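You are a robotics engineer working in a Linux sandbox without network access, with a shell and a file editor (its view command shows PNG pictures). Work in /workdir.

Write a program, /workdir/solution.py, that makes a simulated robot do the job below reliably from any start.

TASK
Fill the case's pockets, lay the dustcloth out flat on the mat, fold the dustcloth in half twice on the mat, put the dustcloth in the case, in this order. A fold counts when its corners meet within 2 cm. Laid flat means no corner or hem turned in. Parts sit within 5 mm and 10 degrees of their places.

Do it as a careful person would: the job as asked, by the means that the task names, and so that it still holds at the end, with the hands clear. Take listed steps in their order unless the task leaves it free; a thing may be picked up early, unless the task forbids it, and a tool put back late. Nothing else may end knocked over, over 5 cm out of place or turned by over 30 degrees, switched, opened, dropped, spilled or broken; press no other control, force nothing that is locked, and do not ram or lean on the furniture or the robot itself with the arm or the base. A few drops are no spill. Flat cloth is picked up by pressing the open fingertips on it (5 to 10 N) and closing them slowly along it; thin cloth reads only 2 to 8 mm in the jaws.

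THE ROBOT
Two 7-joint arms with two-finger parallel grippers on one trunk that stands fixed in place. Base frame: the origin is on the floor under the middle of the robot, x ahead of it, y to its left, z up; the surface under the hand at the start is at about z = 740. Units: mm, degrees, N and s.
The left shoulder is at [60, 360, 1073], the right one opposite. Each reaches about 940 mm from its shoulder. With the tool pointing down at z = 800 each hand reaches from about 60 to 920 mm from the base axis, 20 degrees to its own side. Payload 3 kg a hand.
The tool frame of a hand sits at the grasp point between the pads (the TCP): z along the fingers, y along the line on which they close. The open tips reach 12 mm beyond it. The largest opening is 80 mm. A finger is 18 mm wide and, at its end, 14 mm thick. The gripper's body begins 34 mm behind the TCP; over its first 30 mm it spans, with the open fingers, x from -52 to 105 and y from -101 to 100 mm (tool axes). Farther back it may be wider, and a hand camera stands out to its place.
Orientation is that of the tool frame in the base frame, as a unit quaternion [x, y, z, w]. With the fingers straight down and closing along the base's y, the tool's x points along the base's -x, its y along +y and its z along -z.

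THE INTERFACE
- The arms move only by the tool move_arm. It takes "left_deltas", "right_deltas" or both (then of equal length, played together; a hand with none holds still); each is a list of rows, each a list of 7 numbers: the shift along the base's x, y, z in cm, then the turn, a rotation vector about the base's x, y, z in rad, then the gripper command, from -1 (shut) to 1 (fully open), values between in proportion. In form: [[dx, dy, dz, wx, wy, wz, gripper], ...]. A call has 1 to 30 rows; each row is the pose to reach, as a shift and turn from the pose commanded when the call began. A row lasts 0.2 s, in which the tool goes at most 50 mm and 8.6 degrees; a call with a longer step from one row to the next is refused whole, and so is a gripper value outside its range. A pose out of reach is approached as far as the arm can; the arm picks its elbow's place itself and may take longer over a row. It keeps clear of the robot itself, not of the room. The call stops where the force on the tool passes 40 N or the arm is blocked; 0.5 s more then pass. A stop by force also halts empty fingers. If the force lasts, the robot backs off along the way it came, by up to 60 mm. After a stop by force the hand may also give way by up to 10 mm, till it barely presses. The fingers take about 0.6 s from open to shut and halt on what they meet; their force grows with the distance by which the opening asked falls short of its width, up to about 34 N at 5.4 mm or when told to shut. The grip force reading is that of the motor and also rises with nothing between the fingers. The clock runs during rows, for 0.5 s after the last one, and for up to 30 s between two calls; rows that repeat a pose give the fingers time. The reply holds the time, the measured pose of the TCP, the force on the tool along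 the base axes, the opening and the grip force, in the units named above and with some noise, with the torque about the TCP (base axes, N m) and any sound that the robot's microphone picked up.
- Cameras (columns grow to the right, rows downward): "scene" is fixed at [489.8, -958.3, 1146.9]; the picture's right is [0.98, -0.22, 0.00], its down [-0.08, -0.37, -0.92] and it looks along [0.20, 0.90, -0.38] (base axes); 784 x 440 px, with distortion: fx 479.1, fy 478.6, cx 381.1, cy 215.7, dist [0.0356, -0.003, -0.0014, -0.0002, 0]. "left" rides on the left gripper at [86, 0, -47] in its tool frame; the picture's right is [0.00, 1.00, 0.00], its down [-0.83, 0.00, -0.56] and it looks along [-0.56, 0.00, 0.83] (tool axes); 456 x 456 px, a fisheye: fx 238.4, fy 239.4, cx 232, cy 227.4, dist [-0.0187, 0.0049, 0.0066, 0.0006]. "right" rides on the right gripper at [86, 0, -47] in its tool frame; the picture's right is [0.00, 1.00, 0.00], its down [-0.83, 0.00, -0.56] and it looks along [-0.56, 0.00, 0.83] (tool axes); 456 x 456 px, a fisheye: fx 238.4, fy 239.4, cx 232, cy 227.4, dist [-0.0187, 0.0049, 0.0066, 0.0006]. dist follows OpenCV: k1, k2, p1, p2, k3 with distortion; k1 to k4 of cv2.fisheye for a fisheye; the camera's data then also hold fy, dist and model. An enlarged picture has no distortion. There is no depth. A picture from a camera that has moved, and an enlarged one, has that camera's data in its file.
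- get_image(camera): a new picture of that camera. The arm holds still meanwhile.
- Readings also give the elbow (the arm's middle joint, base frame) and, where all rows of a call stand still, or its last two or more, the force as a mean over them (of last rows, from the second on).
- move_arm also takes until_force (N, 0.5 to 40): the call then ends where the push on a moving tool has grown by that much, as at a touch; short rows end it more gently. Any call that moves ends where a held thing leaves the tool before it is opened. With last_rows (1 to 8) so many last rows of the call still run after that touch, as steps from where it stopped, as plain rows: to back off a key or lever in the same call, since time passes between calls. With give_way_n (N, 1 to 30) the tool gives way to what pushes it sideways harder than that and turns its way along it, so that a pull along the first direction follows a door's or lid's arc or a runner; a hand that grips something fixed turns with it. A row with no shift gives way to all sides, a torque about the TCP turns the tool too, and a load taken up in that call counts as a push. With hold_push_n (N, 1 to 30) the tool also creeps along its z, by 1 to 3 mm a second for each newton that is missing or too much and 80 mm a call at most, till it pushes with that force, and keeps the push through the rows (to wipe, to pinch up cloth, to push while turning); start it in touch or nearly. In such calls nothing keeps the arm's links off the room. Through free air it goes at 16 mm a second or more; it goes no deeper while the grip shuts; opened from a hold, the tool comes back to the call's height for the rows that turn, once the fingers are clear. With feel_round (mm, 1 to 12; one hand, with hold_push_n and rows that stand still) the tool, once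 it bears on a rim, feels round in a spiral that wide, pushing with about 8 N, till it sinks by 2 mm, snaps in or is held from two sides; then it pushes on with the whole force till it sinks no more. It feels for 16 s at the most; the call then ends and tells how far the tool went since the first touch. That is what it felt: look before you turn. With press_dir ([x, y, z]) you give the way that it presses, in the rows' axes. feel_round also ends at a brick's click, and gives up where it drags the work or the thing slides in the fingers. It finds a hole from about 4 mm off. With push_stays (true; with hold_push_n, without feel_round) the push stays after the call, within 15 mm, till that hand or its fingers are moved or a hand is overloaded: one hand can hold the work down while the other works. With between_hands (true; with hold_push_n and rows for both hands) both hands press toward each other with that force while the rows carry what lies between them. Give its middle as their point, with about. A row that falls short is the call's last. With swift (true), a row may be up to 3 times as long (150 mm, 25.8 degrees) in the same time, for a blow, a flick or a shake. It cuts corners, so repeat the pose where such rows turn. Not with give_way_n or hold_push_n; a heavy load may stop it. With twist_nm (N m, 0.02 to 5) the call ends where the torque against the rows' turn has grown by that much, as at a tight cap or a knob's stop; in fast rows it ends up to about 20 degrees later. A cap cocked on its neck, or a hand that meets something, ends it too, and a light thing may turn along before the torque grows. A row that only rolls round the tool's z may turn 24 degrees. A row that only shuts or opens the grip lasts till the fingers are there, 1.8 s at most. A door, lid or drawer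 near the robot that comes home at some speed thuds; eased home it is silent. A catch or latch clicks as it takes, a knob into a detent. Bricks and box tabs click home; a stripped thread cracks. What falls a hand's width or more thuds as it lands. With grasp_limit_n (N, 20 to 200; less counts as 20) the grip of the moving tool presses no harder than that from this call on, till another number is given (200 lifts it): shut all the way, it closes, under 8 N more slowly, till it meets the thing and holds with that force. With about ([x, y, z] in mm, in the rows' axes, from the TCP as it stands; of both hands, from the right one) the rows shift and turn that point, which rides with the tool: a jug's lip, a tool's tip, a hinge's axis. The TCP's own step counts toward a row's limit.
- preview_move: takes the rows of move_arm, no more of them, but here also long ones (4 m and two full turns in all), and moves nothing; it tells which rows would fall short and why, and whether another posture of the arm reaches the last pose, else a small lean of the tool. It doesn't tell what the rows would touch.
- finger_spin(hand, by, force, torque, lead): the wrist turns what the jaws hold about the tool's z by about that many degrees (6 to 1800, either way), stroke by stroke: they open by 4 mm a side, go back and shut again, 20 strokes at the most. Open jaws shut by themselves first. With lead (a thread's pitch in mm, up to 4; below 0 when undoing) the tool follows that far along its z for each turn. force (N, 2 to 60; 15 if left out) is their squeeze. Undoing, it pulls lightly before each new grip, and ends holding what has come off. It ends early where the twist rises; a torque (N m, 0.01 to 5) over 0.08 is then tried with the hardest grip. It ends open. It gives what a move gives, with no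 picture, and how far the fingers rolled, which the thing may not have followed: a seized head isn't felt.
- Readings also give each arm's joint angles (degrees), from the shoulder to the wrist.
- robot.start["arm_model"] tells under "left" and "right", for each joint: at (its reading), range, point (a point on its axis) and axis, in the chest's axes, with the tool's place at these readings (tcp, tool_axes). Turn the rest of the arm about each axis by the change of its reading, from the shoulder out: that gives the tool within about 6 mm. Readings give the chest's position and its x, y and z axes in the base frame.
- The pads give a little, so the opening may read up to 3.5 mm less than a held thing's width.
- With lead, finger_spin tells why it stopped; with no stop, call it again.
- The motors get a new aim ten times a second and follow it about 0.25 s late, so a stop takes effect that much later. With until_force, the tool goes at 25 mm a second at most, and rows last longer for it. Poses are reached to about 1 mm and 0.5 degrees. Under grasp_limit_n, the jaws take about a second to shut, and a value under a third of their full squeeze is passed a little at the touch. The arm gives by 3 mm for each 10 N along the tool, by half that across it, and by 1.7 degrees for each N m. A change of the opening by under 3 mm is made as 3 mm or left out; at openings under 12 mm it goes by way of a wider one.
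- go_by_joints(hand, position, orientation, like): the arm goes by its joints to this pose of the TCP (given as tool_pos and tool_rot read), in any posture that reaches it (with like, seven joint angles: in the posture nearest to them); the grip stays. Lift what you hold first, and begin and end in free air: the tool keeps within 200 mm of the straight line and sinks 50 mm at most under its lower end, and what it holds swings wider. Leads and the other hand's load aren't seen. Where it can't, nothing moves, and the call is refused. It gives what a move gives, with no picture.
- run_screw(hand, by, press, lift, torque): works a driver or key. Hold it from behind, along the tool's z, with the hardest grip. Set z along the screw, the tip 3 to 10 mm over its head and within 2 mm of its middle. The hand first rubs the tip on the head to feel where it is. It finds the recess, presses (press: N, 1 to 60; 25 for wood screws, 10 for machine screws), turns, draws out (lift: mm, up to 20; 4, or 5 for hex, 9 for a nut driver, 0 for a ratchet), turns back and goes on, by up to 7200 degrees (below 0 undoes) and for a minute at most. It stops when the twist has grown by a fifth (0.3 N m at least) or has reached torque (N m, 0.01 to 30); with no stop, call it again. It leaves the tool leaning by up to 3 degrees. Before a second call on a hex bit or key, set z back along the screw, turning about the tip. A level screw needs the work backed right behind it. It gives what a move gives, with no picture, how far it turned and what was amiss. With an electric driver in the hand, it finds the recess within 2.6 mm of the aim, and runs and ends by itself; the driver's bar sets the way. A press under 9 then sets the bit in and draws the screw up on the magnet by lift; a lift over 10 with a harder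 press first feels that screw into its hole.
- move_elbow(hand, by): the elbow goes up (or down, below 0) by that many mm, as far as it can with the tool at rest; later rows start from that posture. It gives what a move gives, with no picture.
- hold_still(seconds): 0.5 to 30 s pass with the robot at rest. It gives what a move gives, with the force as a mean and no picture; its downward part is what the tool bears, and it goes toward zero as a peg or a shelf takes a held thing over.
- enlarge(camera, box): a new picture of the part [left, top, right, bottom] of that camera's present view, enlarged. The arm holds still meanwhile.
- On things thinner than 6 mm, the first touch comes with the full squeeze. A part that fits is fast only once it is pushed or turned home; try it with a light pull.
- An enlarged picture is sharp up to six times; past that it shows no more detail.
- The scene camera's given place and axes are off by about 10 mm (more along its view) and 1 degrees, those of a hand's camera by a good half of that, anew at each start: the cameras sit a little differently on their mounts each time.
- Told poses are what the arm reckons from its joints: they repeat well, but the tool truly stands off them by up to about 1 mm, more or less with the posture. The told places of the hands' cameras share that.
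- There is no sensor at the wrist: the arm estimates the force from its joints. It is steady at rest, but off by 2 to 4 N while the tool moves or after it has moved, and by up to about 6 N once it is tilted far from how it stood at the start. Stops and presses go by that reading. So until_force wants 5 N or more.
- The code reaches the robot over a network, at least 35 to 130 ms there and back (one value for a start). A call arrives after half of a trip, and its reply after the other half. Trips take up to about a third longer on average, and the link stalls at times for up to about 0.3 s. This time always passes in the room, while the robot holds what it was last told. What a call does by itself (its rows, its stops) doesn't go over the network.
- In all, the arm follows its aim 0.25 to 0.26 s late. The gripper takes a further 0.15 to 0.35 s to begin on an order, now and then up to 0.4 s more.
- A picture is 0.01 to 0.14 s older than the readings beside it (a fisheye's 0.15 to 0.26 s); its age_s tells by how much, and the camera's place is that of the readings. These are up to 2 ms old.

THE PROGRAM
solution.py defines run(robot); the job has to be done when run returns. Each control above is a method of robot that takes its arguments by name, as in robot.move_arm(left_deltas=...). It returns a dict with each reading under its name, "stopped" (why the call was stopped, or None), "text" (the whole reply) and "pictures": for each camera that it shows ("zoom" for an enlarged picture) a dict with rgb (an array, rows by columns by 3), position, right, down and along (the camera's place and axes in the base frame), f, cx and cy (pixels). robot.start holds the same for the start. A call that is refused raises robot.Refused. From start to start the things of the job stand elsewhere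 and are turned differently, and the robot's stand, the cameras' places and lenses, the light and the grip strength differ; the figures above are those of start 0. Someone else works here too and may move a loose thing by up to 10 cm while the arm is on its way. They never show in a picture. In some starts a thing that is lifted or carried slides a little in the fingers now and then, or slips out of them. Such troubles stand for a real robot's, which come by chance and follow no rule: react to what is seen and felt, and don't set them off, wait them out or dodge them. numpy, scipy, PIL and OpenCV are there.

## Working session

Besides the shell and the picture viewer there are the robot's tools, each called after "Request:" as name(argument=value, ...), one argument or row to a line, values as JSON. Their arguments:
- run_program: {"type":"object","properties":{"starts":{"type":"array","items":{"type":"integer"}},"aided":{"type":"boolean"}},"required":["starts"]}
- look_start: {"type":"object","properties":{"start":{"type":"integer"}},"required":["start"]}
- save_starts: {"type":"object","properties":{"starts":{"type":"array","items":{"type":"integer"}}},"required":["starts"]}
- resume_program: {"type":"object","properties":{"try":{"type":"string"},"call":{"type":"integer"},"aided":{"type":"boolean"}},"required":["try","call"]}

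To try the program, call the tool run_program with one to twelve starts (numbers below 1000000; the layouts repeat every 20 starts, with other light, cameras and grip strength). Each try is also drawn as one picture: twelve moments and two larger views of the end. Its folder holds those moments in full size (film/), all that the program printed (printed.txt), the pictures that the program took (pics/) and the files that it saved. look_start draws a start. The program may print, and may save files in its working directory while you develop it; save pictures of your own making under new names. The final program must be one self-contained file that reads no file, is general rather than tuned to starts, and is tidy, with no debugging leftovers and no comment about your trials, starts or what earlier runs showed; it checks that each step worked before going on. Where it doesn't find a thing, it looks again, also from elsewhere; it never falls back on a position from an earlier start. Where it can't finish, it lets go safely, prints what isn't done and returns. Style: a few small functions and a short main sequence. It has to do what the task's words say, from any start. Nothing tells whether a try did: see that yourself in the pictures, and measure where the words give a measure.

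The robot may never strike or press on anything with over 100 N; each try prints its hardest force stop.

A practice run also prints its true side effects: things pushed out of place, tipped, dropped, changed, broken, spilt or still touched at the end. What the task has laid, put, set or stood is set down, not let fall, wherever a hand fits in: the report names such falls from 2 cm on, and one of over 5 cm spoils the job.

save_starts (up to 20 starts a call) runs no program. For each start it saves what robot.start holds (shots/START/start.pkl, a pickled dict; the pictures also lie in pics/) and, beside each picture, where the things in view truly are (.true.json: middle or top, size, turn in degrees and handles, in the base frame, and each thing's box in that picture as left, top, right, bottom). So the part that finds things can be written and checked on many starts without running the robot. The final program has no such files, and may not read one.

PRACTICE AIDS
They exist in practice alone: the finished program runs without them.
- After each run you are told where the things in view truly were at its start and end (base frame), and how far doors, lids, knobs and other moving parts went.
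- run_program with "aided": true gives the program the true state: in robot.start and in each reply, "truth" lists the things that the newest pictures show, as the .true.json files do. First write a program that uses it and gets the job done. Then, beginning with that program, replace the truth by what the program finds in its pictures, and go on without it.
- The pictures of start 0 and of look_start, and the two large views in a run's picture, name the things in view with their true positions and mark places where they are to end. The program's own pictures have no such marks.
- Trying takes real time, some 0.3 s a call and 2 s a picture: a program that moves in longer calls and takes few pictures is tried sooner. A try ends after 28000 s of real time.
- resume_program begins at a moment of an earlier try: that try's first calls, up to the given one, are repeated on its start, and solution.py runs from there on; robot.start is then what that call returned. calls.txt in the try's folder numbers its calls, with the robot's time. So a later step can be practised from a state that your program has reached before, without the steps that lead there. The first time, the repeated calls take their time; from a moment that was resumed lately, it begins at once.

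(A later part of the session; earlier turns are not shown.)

View /tmp/a.png

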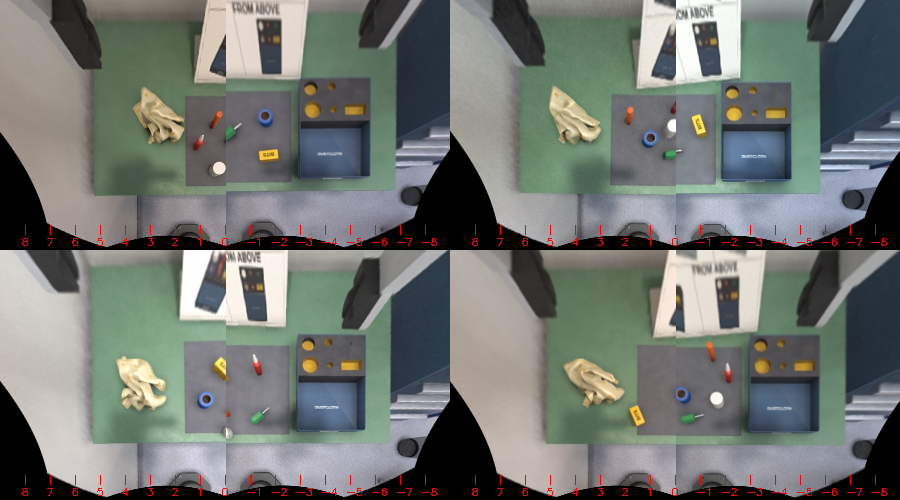

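```bash
cd /workdir && ls dev dev/src runs && cat dev/src/10_core.py
```

```text
dev:
__pycache__
build.py
cam.py
debug.py
lib.py
sheet.py
sol.py
src
x1.py
x2.py

dev/src:
10_core.py
20_things.py
30_bench.py
40_parts.py

runs:
002_start0
003_start0
004_start0
005_start0
006_start1
006_start11
006_start13
006_start19
006_start2
006_start4
006_start5
006_start6
007_start0
007_start11
008_start0
008_start11
"""Fill the kit case's pockets, spread the dustcloth, fold it twice and stow it in the case.

Lengths are in mm and angles in degrees, in the robot's base frame. A hand's attitude is (facing, lean, roll):
the compass direction of its camera side, how far the fingers lean that way, and their sideways lean.
"""
from dataclasses import dataclass
from functools import cached_property

import cv2
import numpy as np
from scipy.optimize import least_squares
from scipy.spatial.transform import Rotation

UP = np.array([0.0, 0.0, 1.0])
LENS = np.array([86.0, 0.0, -47.0])
CAMERA_AXES = np.array([[0, 1, 0], [-0.8275, 0, -0.5615], [-0.5615, 0, 0.8275]])
GAZE = np.array([-0.37, 0.0, 0.93])
FULL_OPENING = 80.0


class Trouble(Exception):
    """A step has failed in a way that the program cannot mend."""


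# ---------------------------------------------------------------- geometry

def vec(*parts):
    return np.hstack(parts).astype(float)


def norm(v):
    return np.linalg.norm(v, axis=-1)


def unit(v):
    return v / np.maximum(norm(v), 1e-9)[..., None]


def heading(angle):
    return np.stack([np.cos(np.radians(angle)), np.sin(np.radians(angle)), np.zeros_like(angle)], -1)


def bearing(v):
    return np.degrees(np.arctan2(v[..., 1], v[..., 0]))


def wrap(angle, period=360):
    return (angle + period / 2) % period - period / 2


def turn(yaw, pitch=0.0, roll=0.0):
    return Rotation.from_euler("ZYX", [yaw, pitch, roll], degrees=True)


def tool_turn(attitude):
    return turn(attitude[0], -attitude[1], 180 + attitude[2])


def lattice(xs, ys, zs):
    return np.stack(np.meshgrid(xs, ys, zs, indexing="ij"), -1).reshape(-1, 3).astype(float)


def disc(radius):
    return cv2.getStructuringElement(cv2.MORPH_ELLIPSE, (2 * radius + 1, 2 * radius + 1))


def filled_hull(shape, px):
    hull = cv2.convexHull(np.round(np.clip(px, -1e4, 1e4) * 16).astype(np.int32))
    return cv2.fillConvexPoly(np.zeros(shape[:2], np.uint8), hull, 1, shift=4) > 0


def grown(mask, radius):
    """The mask widened by so many pixels, or narrowed if below zero."""
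    return (cv2.dilate if radius > 0 else cv2.erode)(mask.astype(np.uint8), disc(abs(int(radius)))) > 0


def block(x, y, z):
    """The corners of a box of this size that stands on the origin."""
    return lattice([-x / 2, x / 2], [-y / 2, y / 2], [0, z])


def rings(*levels, sides=36):
    """Points on circles about the z axis, each given as (radius, height)."""
    return np.vstack([radius * heading(np.arange(sides) * 360 / sides) + z * UP for radius, z in levels])


def attitude_of(rot):
    yaw, pitch, roll = rot.as_euler("ZYX", degrees=True)
    return vec(yaw, -pitch, wrap(roll - 180))


@dataclass
class Pose:
    at: np.ndarray
    rot: Rotation

    def __call__(self, points):
        return np.asarray(points) @ self.rot.as_matrix().T + self.at

    def __mul__(self, other):
        return Pose(self(other.at), self.rot * other.rot)

    def inverse(self):
        return Pose(-self.rot.inv().apply(self.at), self.rot.inv())

    @property
    def yaw(self):
        return bearing(self.rot.apply([1, 0, 0]))


class Plan:
    """A level raster about a point, for pictures and heights as seen from straight above."""

    def __init__(self, centre, half_x, half_y, cell):
        self.origin, self.cell = vec(centre[0] + half_x, centre[1] + half_y, centre[2]), cell
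        self.shape = int(2 * half_x / cell), int(2 * half_y / cell)

    def world(self, px):
        px = np.asarray(px, float)
        return self.origin - self.cell * np.stack([px[..., 1], px[..., 0], 0 * px[..., 0]], -1)

    def pixels(self, points):
        return (self.origin - np.asarray(points))[..., 1::-1] / self.cell

    @cached_property
    def points(self):
        return self.world(np.dstack(np.indices(self.shape)[::-1]))

    def footprint(self, points):
        return filled_hull(self.shape, self.pixels(points))


# ---------------------------------------------------------------- cameras

class View:
    """A picture with its camera; mount is the camera's true offset (shift, rotation vector) from its told place."""

    def __init__(self, picture, mount, grey=(1, 1, 1)):
        self.rgb, self.grey = np.ascontiguousarray(picture["rgb"]), np.float32(grey)
        self.focal = vec(picture["f"], picture.get("fy", picture["f"]))
        self.centre = vec(picture["cx"], picture["cy"])
        self.dist = np.array(picture["dist"], float) if picture.get("model") == "fisheye" else None
        axes = np.array([picture["right"], picture["down"], picture["along"]], float).T
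        self.told = Pose(vec(picture["position"]), Rotation.from_matrix(axes))
        self.remount(mount)

    def remount(self, mount):
        pose = self.told * Pose(mount[:3], Rotation.from_rotvec(mount[3:]))
        self.at, self.axes = pose.at, pose.rot.as_matrix()

    def pixels(self, points):
        seen = (np.asarray(points, float) - self.at) @ self.axes
        across, depth = seen[..., :2], seen[..., 2]
        if self.dist is None:
            return across / np.maximum(depth, 1e-3)[..., None] * self.focal + self.centre
        angle = np.minimum(np.arctan2(norm(across), depth), 1.4)
        radius = angle * np.polyval(vec(self.dist[::-1], 1), angle ** 2)
        return unit(across) * radius[..., None] * self.focal + self.centre

    def own_rays(self, px):
        flat = ((np.asarray(px, float) - self.centre) / self.focal).reshape(-1, 1, 2)
        if self.dist is not None:
            flat = cv2.fisheye.undistortPoints(flat, np.eye(3), self.dist)
        return unit(np.c_[flat.reshape(-1, 2), np.ones(len(flat))])

    def rays(self, px):
        return self.own_rays(px) @ self.axes.T

    def on_level(self, px, z):
        rays = self.rays(px)
        return self.at + rays * ((z - self.at[2]) / np.minimum(rays[:, 2:], -1e-3))

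    def sample(self, points, image=None):
        px = self.pixels(points).astype(np.float32)
        return cv2.remap(self.rgb if image is None else image, px[..., 0], px[..., 1], cv2.INTER_LINEAR)

    def colours(self, plan=None, blur=0.8):
        """White-balanced hue, saturation and brightness (the median being 1) of the picture or of its plan."""
        rgb = cv2.GaussianBlur(self.rgb / self.grey, (0, 0), blur)
        hue, saturation, value = cv2.split(cv2.cvtColor(self.sample(plan.points, rgb) if plan else rgb, cv2.COLOR_RGB2HSV))
        return hue, saturation, value / np.median(value[value > 0])

    def clear(self, points):
        """Which points are in the picture and not behind the camera's own hand, if that is open."""
        ray = unit((np.asarray(points, float) - self.at) @ self.axes)
        px = self.pixels(points)
        down = np.degrees(np.arctan2(ray[..., 1], ray[..., 2]))
        inside = np.all((px > 2) & (px < vec(self.rgb.shape[1::-1]) - 3), -1)
        return inside & (ray[..., 2] > 0.57) & ((down < 9) | ((down < 31) & (np.abs(ray[..., 0]) < 0.23)))


def fit_mount(views, plan):
    """The camera offset that makes rays to the same features meet best, or None if too few features match."""
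    sift, found = cv2.SIFT_create(contrastThreshold=0.015, enable_precise_upscale=True), []
    for view in views:
        grey = cv2.cvtColor(view.sample(plan.points), cv2.COLOR_RGB2GRAY)
        keys, codes = sift.detectAndCompute(grey, cv2.erode(view.clear(plan.points).astype(np.uint8), disc(4)))
        if len(keys) > 1:
            places = plan.world([key.pt for key in keys])
            found.append((view, view.own_rays(view.pixels(places)), places, codes))
    pairs = []
    for i, (one, rays, places, codes) in enumerate(found):
        for other, other_rays, other_places, other_codes in found[:i]:
            same = [(a.queryIdx, a.trainIdx) for a, b in cv2.BFMatcher().knnMatch(codes, other_codes, k=2)
                    if a.distance < 0.75 * b.distance and norm(places[a.queryIdx] - other_places[a.trainIdx]) < 60]
            if same:
                pairs.append((one, rays[np.array(same)[:, 0]], other, other_rays[np.array(same)[:, 1]]))

    def gaps(mount):
        for view in views:
            view.remount(mount)
        normals = [np.cross(a @ one.axes.T, b @ other.axes.T) for one, a, other, b in pairs]
        return vec(*[n @ (pair[0].at - pair[2].at) / np.maximum(norm(n), 0.02) for n, pair in zip(normals, pairs)],
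                   mount / [20, 20, 20, 0.04, 0.04, 0.04])

    mount = np.zeros(6)
    for scale in (3, 1, 0.4):
        mount = least_squares(gaps, mount, loss="cauchy", f_scale=scale, x_scale=[1, 1, 1, .005, .005, .005]).x
    return mount if np.sum(np.abs(gaps(mount)) < 1) > 60 else None


# ---------------------------------------------------------------- arms

class Hand:
    """One arm with its gripper and camera. A waypoint is (x, y, z, facing, lean, roll, opening)."""

    def __init__(self, rig, name, side):
        self.rig, self.name, self.side = rig, name, side
        self.shoulder = vec(rig.readings["chest position"]) + [60, 360 * side, 0]
        self.opening, self.mount, self.grey = FULL_OPENING, np.zeros(6), np.ones(3)

    def reading(self, what):
        return np.array(self.rig.readings[f"{self.name}_{what}"], float)

    @property
    def pose(self):
        return Pose(self.reading("tool_pos"), Rotation.from_quat(self.reading("tool_rot")))

    @property
    def here(self):
        return self.waypoint(self.pose.at, attitude_of(self.pose.rot))

    def wrist_middle(self, at):
        """The facing at which the last joint is in the middle of its range."""
        return bearing(vec(at) - self.shoulder) + 135 * self.side

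    def waypoint(self, at, attitude, opening=None):
        middle = self.wrist_middle(at)
        return vec(at, middle + wrap(attitude[0] - middle), attitude[1:], self.opening if opening is None else opening)

    def reaches(self, at, attitude, stretch=700):
        along = tool_turn(attitude).apply(UP)
        flange = at - 207 * along - self.shoulder
        wrist = np.hypot(flange @ along, norm(np.cross(flange, along)) - 88)
        return wrist < stretch and abs(wrap(attitude[0] - self.wrist_middle(at))) < 150

    def toward(self, at=None, attitude=None, opening=None):
        here = self.here
        return self.waypoint(here[:3] if at is None else at, here[3:6] if attitude is None else attitude, opening)

    def go(self, at=None, attitude=None, opening=None, **options):
        return self.rig.move({self: [self.toward(at, attitude, opening)]}, **options)

    def gazing(self, target, distance, attitude):
        """The waypoint from which the camera sees the target well clear of the fingers."""
        return self.waypoint(target - tool_turn(attitude).apply(LENS + distance * GAZE), attitude)

    def look(self, around=None):
        """A picture from the hand at rest: the whole view, or the part that holds the given points, enlarged."""
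        if not self.rig.rested:
            self.rig.rest(0.5)
        if around is None:
            picture = self.rig.robot.get_image(camera=self.name)["pictures"][self.name]
        else:
            lens = self.rig.robot.start["pictures"][self.name]
            axes = self.pose.rot * Rotation.from_matrix(CAMERA_AXES.T)
            px = View({**lens, "position": self.pose(LENS), **dict(zip(("right", "down", "along"), axes.as_matrix().T))},
                      self.mount).pixels(around)
            side = min(lens["rgb"].shape[:2])
            half = np.clip(np.ptp(px, axis=0).max() / 2, 40, side / 2)
            middle = np.clip((px.min(0) + px.max(0)) / 2, half, side - half)
            box = [int(edge) for edge in vec(middle - half, middle + half)]
            picture = self.rig.robot.enlarge(camera=self.name, box=box)["pictures"]["zoom"]
        return View(picture, self.mount, self.grey)


class Rig:
    """The robot with its latest readings."""

    def __init__(self, robot):
        self.robot, self.readings, self.rested = robot, robot.start, False
        self.left, self.right = Hand(self, "left", 1), Hand(self, "right", -1)
        self.hands = self.left, self.right

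    def rest(self, seconds):
        self.readings, self.rested = self.robot.hold_still(seconds=seconds), True

    def play(self, rows, **options):
        """Runs the hands through their waypoints, one a row; tells whether nothing stopped them."""
        deltas = {}
        for hand, points in rows.items():
            pose = hand.pose
            deltas[hand.name + "_deltas"] = [
                vec((p[:3] - pose.at) / 10, (tool_turn(p[3:6]) * pose.rot.inv()).as_rotvec(),
                    np.clip(2 * p[6] / FULL_OPENING - 1, -1, 1)).tolist() for p in points]
            hand.opening = points[-1][6]
        self.readings, self.rested = self.robot.move_arm(**deltas, **options), False
        return not self.readings["stopped"]

    def move(self, paths, speed=40.0, spin=7.0, **options):
        """Moves the hands together along paths with equally many waypoints, at speed mm and spin degrees a row."""
        corners = np.array([[hand.here, *path] for hand, path in paths.items()]).swapaxes(0, 1)
        rows = []
        for start, end in zip(corners, corners[1:]):
            way = end - start
            swing = np.hypot(np.abs(way[:, 3]) + np.abs(way[:, 5]), way[:, 4])
            count = int(np.ceil(max(norm(way[:, :3]).max() / speed, swing.max() / spin, 1)))
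            rows += [start + way * k / count for k in range(1, count + 1)]
        for chunk in np.array_split(np.array(rows), -(-len(rows) // 30)):
            if not self.play(dict(zip(paths, chunk.swapaxes(0, 1))), **options):
                return False
        return True
```

```bash
cd /workdir && cat dev/src/20_things.py dev/src/30_bench.py
```

```text
# ---------------------------------------------------------------- the things and how they look

TABLE_Z = 740.0
MAT_SIZE, MAT_THICKNESS = (360, 420), 2.0
CASE_SIZE, POCKET_DEPTH = (350, 250, 46), 13.0
BAY_MIDDLE, BAY_SIZE = vec(-74, 0, 4), (192, 240)


def tinted(middle, spread, least_saturation):
    """A test for a hue; a strictness above 1 asks for more saturation."""
    return lambda hue, saturation, value, strictness=1: (
        (np.abs(wrap(hue - middle)) < spread) & (saturation > least_saturation * strictness))


def white(hue, saturation, value, strictness=1):
    return (saturation < 0.22) & (value > 0.5 + 0.8 * strictness)


table_green = tinted(130, 45, 0.11)
case_blue = tinted(212, 25, 0.2)
pocket_yellow = tinted(44, 24, 0.3)
STRICTNESS = 1, 1.35, 1.8


@dataclass(eq=False)
class Part:
    """A part as it stands in its pocket, from the middle of its foot: shape has the colour, rest has not."""
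    name: str
    colour: object
    shape: np.ndarray
    grip_height: float
    pocket_at: tuple
    pocket: np.ndarray
    rest: np.ndarray = None

    @property
    def body(self):
        return self.shape if self.rest is None else np.vstack([self.shape, self.rest])

    @property
    def is_round(self):
        return len(self.pocket) > 8


BOTTLE = Part("thread lock bottle", tinted(0, 13, 0.3), rings((13, 0), (13, 48)), 46,
              (143, 12), rings((14.5, 0)), rings((6, 58), (2, 80)))
POT = Part("grease pot", white, rings((23, 40), (22, 42)), 33, (137, 85), rings((24.5, 0)), rings((22, 0)))
DRIVER = Part("short screwdriver", tinted(133, 25, 0.27),
              turn(30).apply(rings((11, 35), (16.5, 43), (16.5, 82), (11, 90), sides=6)), 70,
              (140.5, -70), rings((4, 0)), rings((1, 0), (2.7, 5)))
WAX = Part("wax stick", tinted(21, 11, 0.35), rings((10.5, 0), (10.5, 61), (9.5, 62)), 50, (62, 6), rings((12, 0)))
BOX = Part("bit box", tinted(49, 16, 0.28), np.vstack([block(34, 67, 26), block(31, 70, 26), block(31, 67, 28)]), 25,
           (62, -71.5), block(37, 73, 0))
TAPE = Part("tape roll", tinted(220, 18, 0.24), rings((27, 0), (27, 25)), 23, (62, 78.5), rings((28.5, 0)))
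PARTS = BOTTLE, POT, DRIVER, WAX, BOX, TAPE
COMPASS = heading(np.arange(0, 360, 10))


def blobs(mask, least=20):
    outlines, _ = cv2.findContours(cv2.morphologyEx(mask.astype(np.uint8), cv2.MORPH_OPEN, disc(1)),
                                   cv2.RETR_EXTERNAL, cv2.CHAIN_APPROX_NONE)
    return [outline[:, 0] for outline in outlines if cv2.contourArea(outline) > least]


def reach_gaps(view, points, outline, level):
    """By how much the points' silhouette reaches beyond an outline on that level, in each compass direction."""
    shadow = view.at + (points - view.at) * ((level - view.at[2]) / (points[:, 2:] - view.at[2]))
    return (shadow @ COMPASS.T).max(0) - (outline @ COMPASS.T).max(0)


def fit_silhouette(view, shape, guess, outline_px):
    """Slides and turns a shape about the vertical till its silhouette fits an outline. Gives its pose and the misfit."""
    middle = guess(shape.mean(0))
    outline = view.on_level(outline_px, middle[2])
    start = (outline.min(0) + outline.max(0)) / 2

    def moved(x):
        return Pose(start + vec(x[:2], 0), turn(x[2])) * Pose(guess.at - middle, guess.rot)

    def gaps(x):
        return reach_gaps(view, moved(x)(shape), outline, middle[2]) + x[3]

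    fit = np.zeros(4)
    for scale in (3, 0.6):
        fit = least_squares(lambda x: vec(gaps(x), x[2] / 60, 3 * x[3]), fit, loss="cauchy", f_scale=scale,
                            x_scale=[1, 1, 3, 1], max_nfev=25).x
    return moved(fit), np.abs(gaps(fit)).mean() + abs(fit[3]) / 3


def stances(part, z, long_way):
    """The poses in which a part may rest on a level, given the bearing of its silhouette's long side."""
    rots = [] if part is DRIVER else [turn(long_way + 90)]
    if part in (BOTTLE, DRIVER, WAX):
        rots.append(turn(long_way, 90))
    return [Pose((z - rot.apply(part.body)[:, 2].min()) * UP, rot) for rot in rots]


def is_upright(pose):
    return pose.rot.apply(UP)[2] > 0.7


def tip_first(view, part, pose):
    """The pose of a lying part, turned end for end if its bright tip shows at the other end."""
    middle, tip = part.shape.mean(0), part.rest.mean(0)
    other = pose * Pose(2 * middle, turn(0, 0, 180))
    line = np.linspace(0.75 * tip + 0.25 * middle, tip, 12)[None]
    return max(pose, other, key=lambda p: view.sample(p(line)).min(-1).mean())


def find_part(view, part, z, near=None, hidden=False):
    """The pose of the part, resting at height z, that best fits a blob of its colour, or None."""
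    colours, fits = view.colours(), []
    for strictness in STRICTNESS:
        for outline in blobs(part.colour(*colours, strictness) & ~np.asarray(hidden)):
            middle, sides, angle = cv2.minAreaRect(np.float32(view.on_level(outline, z + 20)[:, :2]))
            if 15 < min(sides) and max(sides) < 130 and (near is None or norm(near[:2] - middle) < 40):
                for stance in stances(part, z, angle + 90 * (sides[1] > sides[0])):
                    pose, misfit = fit_silhouette(view, part.shape, stance, outline)
                    fits.append((misfit + 0.5 * (not is_upright(pose) and part is not DRIVER), pose))
    misfit, pose = min(fits, key=lambda fit: fit[0], default=(np.inf, None))
    say("find", part.name, len(fits), misfit, pose and pose.at, pose and pose.yaw)
    if misfit > 2.2:
        return None
    return pose if part.rest is None or is_upright(pose) else tip_first(view, part, pose)


def find_pocket(view, part, expected):
    """The pose of the part's empty pocket, if the view shows it near the expected one."""
    hue, saturation, value = view.colours()
    yellow_rim = Pose(expected.at - (part is POT) * POCKET_DEPTH * UP, expected.rot)
    fits = [fit_silhouette(view, part.pocket, yellow_rim, outline) for strictness in STRICTNESS
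            for outline in blobs(pocket_yellow(hue, saturation, value, strictness) | (part is DRIVER) & (value < 0.5))
            if norm(view.on_level(outline, expected.at[2]).mean(0) - expected.at) < 20]
    pose, misfit = min(fits, key=lambda fit: fit[1], default=(None, np.inf))
    say("pocket", part.name, len(fits), misfit, pose and pose.at, pose and pose.yaw, "expected", expected.at)
    if misfit > 1.2:
        return None
    return Pose(vec(pose.at[:2], expected.at[2]), expected.rot if part.is_round else pose.rot)


def match_pattern(plan, evidence, pattern, yaws):
    """The pose on a plan that best lays a pattern over the evidence, both being lists of signed images, and its score."""
    best = -np.inf, None
    for yaw in yaws:
        patch = Plan(vec(0, 0, 0), 300, 300, plan.cell)
        score = sum(cv2.filter2D(np.float32(image), -1, np.float32(kernel / np.abs(kernel).sum()), borderType=cv2.BORDER_CONSTANT)
                    for image, kernel in zip(evidence, pattern(patch, turn(yaw))))
        _, top, _, px = cv2.minMaxLoc(score)
        best = max(best, (top / len(evidence), Pose(plan.world(px), turn(yaw))), key=lambda item: item[0])
    return best[::-1]


def signed(view, plan, colour):
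    """+1 where the plan has the colour, -1 where it has not, 0 where it isn't seen."""
    return (2.0 * colour(*view.colours(plan)) - 1) * view.clear(plan.points)


def with_rim(mask, width):
    return grown(mask, -1) * 1.0 - (grown(mask, width) & ~grown(mask, 1))


def find_mat(view):
    def pattern(patch, rot):
        inside = patch.footprint(rot.apply(block(*MAT_SIZE, 0)))
        return [-with_rim(inside, 6) * ~grown(inside, -10)]

    plan = Plan(vec(760, 0, TABLE_Z + MAT_THICKNESS), 420, 700, 3)
    pose, score = match_pattern(plan, [signed(view, plan, table_green)], pattern, np.arange(-20, 21, 2))
    return pose if score > 0.45 else None


def find_case(view):
    """The case's pose, with the origin in the middle of its underside."""
    def pattern(patch, rot):
        pockets = np.any([patch.footprint(rot.apply(part.pocket + vec(part.pocket_at, 0))) for part in PARTS], 0)
        outside = patch.footprint(rot.apply(block(*CASE_SIZE)))
        bay = patch.footprint(rot.apply(block(*BAY_SIZE, 0) + BAY_MIDDLE))
        return with_rim(pockets, 4), with_rim(bay, 8) * ~grown(bay, -10), -with_rim(outside, 5) * ~grown(outside, -6)

    plan = Plan(vec(760, -100, TABLE_Z + CASE_SIZE[2]), 420, 700, 2.5)
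    evidence = [signed(view, plan, colour) for colour in (pocket_yellow, case_blue, table_green)]
    pose, score = match_pattern(plan, evidence, pattern, np.arange(-40, 41, 4))
    pose, score = match_pattern(plan, evidence, pattern, pose.yaw + np.arange(-3, 4))
    return Pose(pose.at - CASE_SIZE[2] * UP, pose.rot) if score > 0.35 else None
# ---------------------------------------------------------------- the bench

def hand_points(opening):
    """Points on the outside of a hand, in its tool frame."""
    fingers = [lattice([-9, 0, 9], [side * (opening / 2 + out)], [z])
               for side in (1, -1) for out, z in ((0, 12), (7, 12), (14, 12), (14, -8), (21, -20), (28, -30))]
    across = np.linspace(-100, 100, 26)
    return np.vstack([*fingers, lattice([-22, -11, 0, 11, 22], across, [-34]), lattice([-32, 32], across, [-60, -80, -100]),
                      lattice([-52, -40], [-16, 0, 16], [-35, -55, -78]), lattice([70, 88, 105], [-15, 0, 15], [-34, -50]),
                      rings((45, -110), (45, -150), (50, -200)), rings((45, -110), sides=12) - [45, 45, 0]])


class Bench:
    """Where things were last seen."""

    plan = Plan(vec(780, 0, TABLE_Z), 390, 780, 3)

    def __init__(self, rig):
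        self.rig, self.mat, self.case, self.parts = rig, None, None, {}
        self.cloth = np.zeros(self.plan.shape, bool)

    @property
    def foam_z(self):
        return self.case.at[2] + CASE_SIZE[2]

    def pocket(self, part):
        return self.case * Pose(vec(part.pocket_at, CASE_SIZE[2]), turn(0))

    def heights(self, margin, without=None):
        """The lowest level at which a hand keeps a margin from everything, over the whole plan."""
        heights = np.full(self.plan.shape, self.mat.at[2] + 1)
        leaflet = self.mat.at[2] + 1.3 * (self.plan.points[..., 0] - self.mat.at[0] - MAT_SIZE[0] / 2 - 15)
        tops = [(self.plan.footprint(self.case(block(*CASE_SIZE))), self.foam_z + 1.5), (self.cloth, TABLE_Z + 65)]
        for part, pose in self.parts.items():
            if part is not without:
                tops.append((self.plan.footprint(pose(part.body)), pose(part.body)[:, 2].max() + margin * 0.7))
        for footprint, top in tops:
            heights = np.maximum(heights, top * grown(footprint, margin / self.plan.cell))
        return np.maximum(heights, leaflet)

    def overlap(self, heights, points):
        """By how much the points would have to rise to be clear of the heights."""
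        px = np.clip(np.round(self.plan.pixels(points)).astype(int), 0, np.array(self.plan.shape[::-1]) - 1)
        return (heights[px[:, 1], px[:, 0]] - points[:, 2]).max()

    def travel(self, hand, goal, load=np.zeros((0, 3)), without=None):
        """Takes a hand and its load up, across and down to a waypoint, or as far down as is clear."""
        heights, points = self.heights(15, without), np.vstack([hand_points(max(hand.reading("width"), goal[6])), load])
        way = np.linspace(hand.here, goal, 25)
        floors = [w[2] + 10 + self.overlap(heights, Pose(w[:3], tool_turn(w[3:6]))(points)) for w in way]
        start, end = way[0].copy(), goal.copy()
        start[2], end[2] = np.maximum([start[2], end[2]], max(floors))
        start[6], goal = hand.opening, vec(goal[:2], max(goal[2], floors[-1]), goal[3:])
        return self.rig.move({hand: [start, end, goal]})


def parking(hand):
    return hand.waypoint(vec(480, 470 * hand.side, 1060), (90 * hand.side, 0, 0), FULL_OPENING)


def first_look(bench):
    """Finds the mat and the case, and from the mat's grey the colour cast of each camera."""
    rig = bench.rig
    rig.move({hand: [hand.toward(vec(hand.pose.at[:2], max(hand.pose.at[2], 1000)), opening=FULL_OPENING)] for hand in rig.hands})
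    for x, shift, z in ((600, 0, 1100), (620, -120, 1150), (620, 120, 1150), (540, 0, 1200)):
        rig.move({hand: [hand.waypoint(vec(x, 230 * hand.side + shift, z), (180, 0, 0))] for hand in rig.hands})
        views = {hand: hand.look() for hand in rig.hands}
        bench.mat = find_mat(views[rig.right]) or find_mat(views[rig.left])
        if bench.mat:
            spots = bench.mat(lattice(range(-150, 150, 5), range(-180, 180, 5), [0]))
            for hand, view in views.items():
                hand.grey = view.grey = np.median(view.sample(spots[None])[0][view.clear(spots)], 0).astype(np.float32)
            bench.case = find_case(views[rig.right])
            if bench.case:
                return
    raise Trouble("the mat and the case were not found")


def calibrate(bench):
    """Measures how the hand cameras sit, from views of the bench at several places and attitudes."""
    rig, middle = bench.rig, bench.mat.at + 20 * UP
    views = {hand: [] for hand in rig.hands}
    for distance in (250, 290):
        for x, y, facing, lean in ((20, -110, 180, 0), (20, 110, 180, 0), (-90, 0, 180, 10), (0, 0, 90, -12),
                                   (-90, 0, 80, 30), (30, 110, 10, 5), (30, -110, 10, 5), (70, 0, 10, 38)):
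            rig.move({hand: [hand.gazing(middle + [x, y + 290 * hand.side, 0], distance, (facing * hand.side, lean, 0))]
                      for hand in rig.hands})
            for hand in rig.hands:
                views[hand].append(hand.look())
        mounts = [fit_mount(views[hand], Plan(middle + [80, 290 * hand.side, 0], 340, 400, 1.0)) for hand in rig.hands]
        say("mounts", *[m if m is None else vec(m[:3], np.degrees(m[3:]) * 10) for m in mounts])
        if all(mount is not None for mount in mounts):
            rig.left.mount, rig.right.mount = mounts
            return views
    raise Trouble("the hand cameras could not be calibrated")


def survey(bench, hand, target, distance=350):
    bench.travel(hand, hand.gazing(target, distance, (10 * hand.side, 12, 0)))
    return hand.look()
```

```bash
cd /workdir && cat dev/src/40_parts.py dev/debug.py dev/build.py dev/x2.py dev/sheet.py
```

```text
# ---------------------------------------------------------------- filling the pockets

@dataclass
class Transfer:
    """How a hand takes a part and where it lets go: held is the part's pose in the tool frame."""
    hand: Hand
    held: Pose
    target: Pose
    width: float

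    @property
    def opening(self):
        return min(self.width + 22, FULL_OPENING)

    def waypoint(self, pose, rise=0.0):
        tool = pose * self.held.inverse()
        return self.hand.waypoint(tool.at + rise * UP, attitude_of(tool.rot))


def grips(part, pose):
    at = pose(part.grip_height * UP)
    if is_upright(pose):
        facings, leans = pose.yaw + np.arange(0, 360, 15 if part.is_round else 90), (20, 30, 10, 0, 40)
    else:
        at[2] = max(at[2] + 3, pose(part.body)[:, 2].min() + 18)
        facings, leans = bearing(pose.rot.apply(-UP)) + np.array([0, 180]), (45, 25, 0)
    return [Pose(at, tool_turn((facing, lean, 0))) for lean in leans for facing in facings]


def seat_depth(part):
    return 35 if part is DRIVER else POCKET_DEPTH


def seats(bench, part):
    pocket = bench.pocket(part)
    return [pocket * Pose(-seat_depth(part) * UP, turn(yaw)) for yaw in range(0, 360, 15 if part.is_round else 180)]


def plan_transfer(bench, hand, part, pose, targets, may_drop=0.0):
    """The handiest way to take the part to one of the target poses without touching anything else, or None."""
    def strain(tool):
        facing, lean, _ = attitude_of(tool.rot)
        return abs(wrap(facing - bearing(tool.at - hand.shoulder) - 15 * hand.side)) / 3 + abs(lean - 20)

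    def possible(tool, opening, slack):
        return hand.reaches(tool.at, attitude_of(tool.rot)) and bench.overlap(heights, tool(hand_points(opening))) <= slack

    for margin in (15, 6):
        heights = bench.heights(margin, without=part)
        for grip in sorted(grips(part, pose), key=strain):
            held = grip.inverse() * pose
            transfer = Transfer(hand, held, None, np.ptp(held(part.body)[:, 1]))
            if possible(grip, transfer.opening, 0):
                for transfer.target in sorted(targets, key=lambda target: strain(target * held.inverse())):
                    if possible(transfer.target * held.inverse(), min(transfer.width + 12, FULL_OPENING), may_drop):
                        return transfer
    return None


def plan_filling(bench, part, pose):
    return plan_transfer(bench, bench.rig.right, part, pose, seats(bench, part), 15 if part is DRIVER else 8)


def plan_shift(bench, part):
    """A move of the part to a free spot on the mat from which it can be put in its pocket."""
    pose, heights = bench.parts[part], bench.heights(24, without=part)
    spots = bench.mat(lattice(range(-140, 60, 30), range(-170, 150, 30), [0]))
    for spot in sorted(spots, key=lambda spot: norm(spot - pose.at) + norm(spot - bench.rig.right.shoulder)):
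        for way in (-30, -70) if not is_upright(pose) else (0,):
            rot = turn(way - bearing(pose.rot.apply(-UP))) if not is_upright(pose) else turn(-pose.yaw)
            target = Pose(spot, rot) * Pose(-vec(pose(part.body).mean(0)[:2], pose(part.body)[:, 2].min()), turn(0)) * pose
            if bench.overlap(heights, target(part.body)) < 2 and plan_filling(bench, part, target):
                yaws = range(0, 360, 30) if part.is_round and is_upright(pose) else (0,)
                for hand in bench.rig.hands[::-1]:
                    transfer = plan_transfer(bench, hand, part, pose, [target * Pose(0 * UP, turn(yaw)) for yaw in yaws])
                    if transfer:
                        return transfer
    return None


def over(hand, point, attitude):
    """The waypoint that has the camera straight above a point."""
    return hand.waypoint(point + 150 * UP - tool_turn(attitude).apply(LENS), attitude)


def surroundings(points, margin=14):
    return np.vstack([points + margin * way for way in COMPASS[::9]])


def case_in_view(bench, view):
    return filled_hull(view.rgb.shape, view.pixels(bench.case(lattice(range(-175, 176, 25), (-125, 125), (0, 46)))))


def locate_parts(bench, parts):
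    """Looks for the parts on and around the mat, from further places as long as any is missing."""
    missing = list(parts)
    for shift in ((-40, 0), (-110, 130), (-110, -130), (60, 130), (60, -130)):
        view = survey(bench, bench.rig.right, bench.mat.at + vec(shift, 0))
        for part in list(missing):
            pose = find_part(view, part, bench.mat.at[2], hidden=case_in_view(bench, view))
            if pose and view.clear(pose(part.body)).all():
                bench.parts[part] = pose
                missing.remove(part)
        if not missing:
            break
    for part in missing:
        bench.parts.pop(part, None)


def locate_pocket(bench, part, attitude, load=np.zeros((0, 3))):
    """Looks straight down into the part's pocket and puts the case's known place right by it."""
    hand = bench.rig.right
    for _ in range(3):
        expected = bench.pocket(part)
        bench.travel(hand, over(hand, expected.at, attitude), load, without=part if len(load) else None)
        pocket = find_pocket(hand.look(surroundings(expected(part.pocket), 20)), part, expected)
        if pocket:
            bench.case = Pose(pocket.at, pocket.rot) * Pose(-vec(part.pocket_at, CASE_SIZE[2]), turn(0))
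            if norm(pocket.at - expected.at) < 8:
                return True
        else:
            bench.travel(hand, hand.gazing(bench.case.at + [60, 0, 0], 380, attitude), load)
            bench.case = find_case(hand.look()) or bench.case
    return False


def holds(transfer):
    return transfer.width - 8 < transfer.hand.reading("width") < transfer.width + 3


def take(bench, part, transfer):
    """Looks at the part from straight above and grips it. Tells whether it is in the hand."""
    hand, pose = transfer.hand, bench.parts[part]
    floor = pose(part.body)[:, 2].min()
    bench.travel(hand, over(hand, pose(part.shape.mean(0)), transfer.waypoint(pose)[3:6]))
    seen = find_part(hand.look(surroundings(pose(part.body))), part, floor, near=pose(part.shape.mean(0)))
    if not seen or norm(seen.at - pose.at) > 12:
        return False
    if is_upright(pose):
        seen.rot = turn(pose.yaw + (0 if part.is_round else wrap(seen.yaw - pose.yaw, 180)))
    else:
        seen.rot = turn(wrap(bearing(seen.rot.apply(UP)) - bearing(pose.rot.apply(UP)))) * pose.rot
    bench.parts[part], grip = seen, transfer.waypoint(seen)
    say("take", part.name, seen.at, truth(part.name) and truth(part.name)["centre"], grip)
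    bench.travel(hand, vec(grip[:6], transfer.opening))
    if hand.go(grip[:3], grip[3:6], until_force=12) and hand.go(grip[:3], grip[3:6]):
        bench.rig.play({hand: [hand.toward(opening=0)] * 3})
        transfer.held = hand.pose.inverse() * seen
        say("gripped", hand.reading("width"), transfer.width, hand.pose.at - grip[:3], hand.reading("contact_force"))
        transfer.held.at[1] -= transfer.held(part.shape.mean(0))[1]
        if holds(transfer):
            hand.look()
            return True
    let_go(transfer, transfer.opening)
    return False


def let_go(transfer, opening=None):
    hand = transfer.hand
    opening = opening or min(transfer.width + 12, FULL_OPENING)
    hand.rig.move({hand: [hand.toward(opening=opening)] * 3 + [hand.toward(hand.pose.at + 45 * UP, opening=opening)]}, speed=20)


def set_down(bench, part, transfer):
    hand, goal = transfer.hand, transfer.waypoint(transfer.target, -1)
    bench.travel(hand, goal, transfer.held(part.body), without=part)
    if holds(transfer):
        hand.go(goal[:3], goal[3:6], until_force=6)
    let_go(transfer)
    bench.parts[part] = transfer.target


def insert(bench, part, transfer):
    """Lowers the held part into its pocket, feeling for it if it meets the rim, and lets go."""
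    hand, rig, load = transfer.hand, bench.rig, transfer.held(part.body)
    yaw = transfer.target.yaw - bench.case.yaw
    if part is not DRIVER and not locate_pocket(bench, part, transfer.waypoint(transfer.target)[3:6], load):
        return False
    seat = bench.pocket(part) * Pose(-seat_depth(part) * UP, turn(yaw))
    above, goal = transfer.waypoint(seat, seat_depth(part) + 5), transfer.waypoint(seat)
    goal[2] += max(bench.overlap(bench.heights(6, part), (seat * transfer.held.inverse())(hand_points(transfer.width + 12))), 0)
    bench.travel(hand, above, load, without=part)
    rig.move({hand: [above] * 2}, speed=10)
    hand.look()
    if not holds(transfer):
        return False
    hand.go(above[:3], above[3:6])
    hand.go(goal[:3], goal[3:6], until_force=8)
    depth = bench.foam_z - (hand.pose * transfer.held).at[2]
    say("insert", part.name, "depth", depth, "aimed", seat_depth(part) - (goal[2] - transfer.waypoint(seat)[2]), hand.pose.at - goal[:3], hand.reading("contact_force"), goal)
    if depth < 3.5:
        rig.play({hand: [hand.toward()] * 2}, hold_push_n=8, feel_round=5, press_dir=[0, 0, -1])
        say("felt", hand.pose.at - goal[:3], rig.readings["text"][:200])
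        hand.go(vec(hand.pose.at[:2], goal[2]), until_force=8)
        depth = bench.foam_z - (hand.pose * transfer.held).at[2]
    if depth < 3.5:
        return False
    let_go(transfer)
    bench.parts[part] = seat
    return True


def fill_pocket(bench, part, loose):
    for _ in range(6):
        locate_parts(bench, loose)
        if part not in bench.parts:
            continue
        filling = plan_filling(bench, part, bench.parts[part])
        transfer = filling or plan_shift(bench, part)
        say("plan", part.name, bool(filling), transfer and transfer.hand.name, transfer and transfer.waypoint(bench.parts[part]), transfer and transfer.waypoint(transfer.target))
        if transfer is None:
            return False
        if filling and part is DRIVER and not locate_pocket(bench, part, (-10, 25, 0)):
            continue
        if transfer.hand is bench.rig.left:
            bench.travel(bench.rig.right, parking(bench.rig.right))
        if take(bench, part, transfer):
            if filling and insert(bench, part, transfer):
                return True
            transfer.target = bench.parts[part] if filling else transfer.target
            set_down(bench, part, transfer)
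        if transfer.hand is bench.rig.left:
            bench.travel(bench.rig.left, parking(bench.rig.left))
    return False


def fill_pockets(bench):
    bench.travel(bench.rig.left, parking(bench.rig.left))
    loose = list(PARTS)
    for part in 2 * PARTS:
        if part in loose and fill_pocket(bench, part, loose):
            loose.remove(part)
    if loose:
        raise Trouble("not in its pocket: " + ", ".join(part.name for part in loose))


# ======== DEV RECORDER
import pickle as _pk, time as _time
def _log(*a):
    with open('log.txt', 'a') as f: print(*a, file=f)
class _Rec:
    def __init__(s, robot):
        s._r = robot; s.start = robot.start; s.Refused = robot.Refused; s.shots = []; s.last = robot.start; s.n = 0; s.tag = ''; s.truth = robot.start.get('truth')
    def __getattr__(s, name):
        f = getattr(s._r, name)
        def g(**k):
            r = f(**k); s.n += 1
            if 'left_tool_pos' in r: s.last = r
            if r.get('truth'): s.truth = r['truth']
            if r.get('stopped'): _log('   [stop]', s.n, r['stopped'][:110])
            if 'sound' in r.get('text', '') or 'short' in r.get('text', ''): _log('   [text]', s.n, [l for l in r['text'].split('\n') if 'sound' in l or 'short' in l])
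            for c, p in r.get('pictures', {}).items():
                p = dict(p); p['cam'] = k.get('camera'); p['tag'] = f'c{s.n} {s.tag}'; p['truth'] = r.get('truth'); p['call'] = s.n
                p['read'] = {a: b for a, b in s.last.items() if a not in ('pictures', 'text', 'arm_model', 'truth')}
                p['mount'] = getattr(_RIG[0], k.get('camera'), None).mount.copy() if _RIG and k.get('camera') in ('left', 'right') else None
                s.shots.append(p)
            return r
        return g
_RIG = []
_rig_init = Rig.__init__
def _init(self, robot):
    _rig_init(self, robot); _RIG[:] = [self]
Rig.__init__ = _init
def say(*a):
    r = _RIG[0].robot
    _log(f"[{r.n} t{r.last['time']}]", *[np.round(x, 1) if isinstance(x, (np.ndarray, float)) else x for x in a])
def truth(name):
    for t in _RIG[0].robot.truth or []:
        if t['name'] == name: return t
np.set_printoptions(suppress=True, linewidth=200)
def _wrap(fn):
    def run(robot):
        rec = _Rec(robot); t0 = _time.time()
        try: fn(rec)
        finally:
            _pk.dump(rec.shots, open('shots.pkl', 'wb')); _log('real', round(_time.time() - t0), 'cpu', round(_time.process_time()))
    return run
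import sys,glob,re
src=''.join(open(f).read().rstrip('\n')+'\n\n\n' for f in sorted(glob.glob('/workdir/dev/src/*.py'))).rstrip('\n')+'\n'
open('/workdir/dev/sol.py','w').write(src+'\n\nif "say" not in globals():\n    def say(*a): pass\n')
if len(sys.argv)>1 and sys.argv[1]=='final':
    src=re.sub(r'^ *say\(.*\n','',src,flags=re.M)
else:
    src+=open('/workdir/dev/debug.py').read()
    if len(sys.argv)>1: src+='\n'+open(sys.argv[1]).read()
    src+='\nrun = _wrap(run)\n'
compile(src,'solution.py','exec')
open('/workdir/solution.py','w').write(src)
def run(robot):
    bench=Bench(Rig(robot))
    first_look(bench); say(bench.mat.at,bench.case.at,bench.case.yaw)
    calibrate(bench)
    fill_pockets(bench)
    survey(bench,bench.rig.right,bench.case.at+[80,0,0],250)
import sys,pickle,numpy as np,cv2
def sheet(ims,out,cols=3,size=None,labels=None):
    if size: ims=[cv2.resize(i,(int(i.shape[1]*size/i.shape[0]),size),interpolation=cv2.INTER_AREA) for i in ims]
    h=max(i.shape[0] for i in ims); w=max(i.shape[1] for i in ims)
    rows=(len(ims)+cols-1)//cols
    W=np.zeros((rows*h,cols*w,3),np.uint8)
    for k,i in enumerate(ims):
        if i.ndim==2: i=np.dstack([i]*3)
        i=np.ascontiguousarray(i).astype(np.uint8)
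        if labels: cv2.putText(i,str(labels[k]),(3,14),cv2.FONT_HERSHEY_SIMPLEX,0.5,(255,0,255),1,cv2.LINE_AA)
        W[k//cols*h:k//cols*h+i.shape[0],k%cols*w:k%cols*w+i.shape[1]]=i
    cv2.imwrite(out,W[...,::-1])
if __name__=='__main__':
    S=pickle.load(open(sys.argv[1],'rb'))
    idx=eval(sys.argv[2]) if len(sys.argv)>2 and sys.argv[2]!='all' else range(len(S))
    sheet([S[i]['rgb'] for i in idx],'/tmp/a.png',int(sys.argv[3]) if len(sys.argv)>3 else 3,int(sys.argv[4]) if len(sys.argv)>4 else None,[f"{i} {S[i].get('tag','')}" for i in idx])
```

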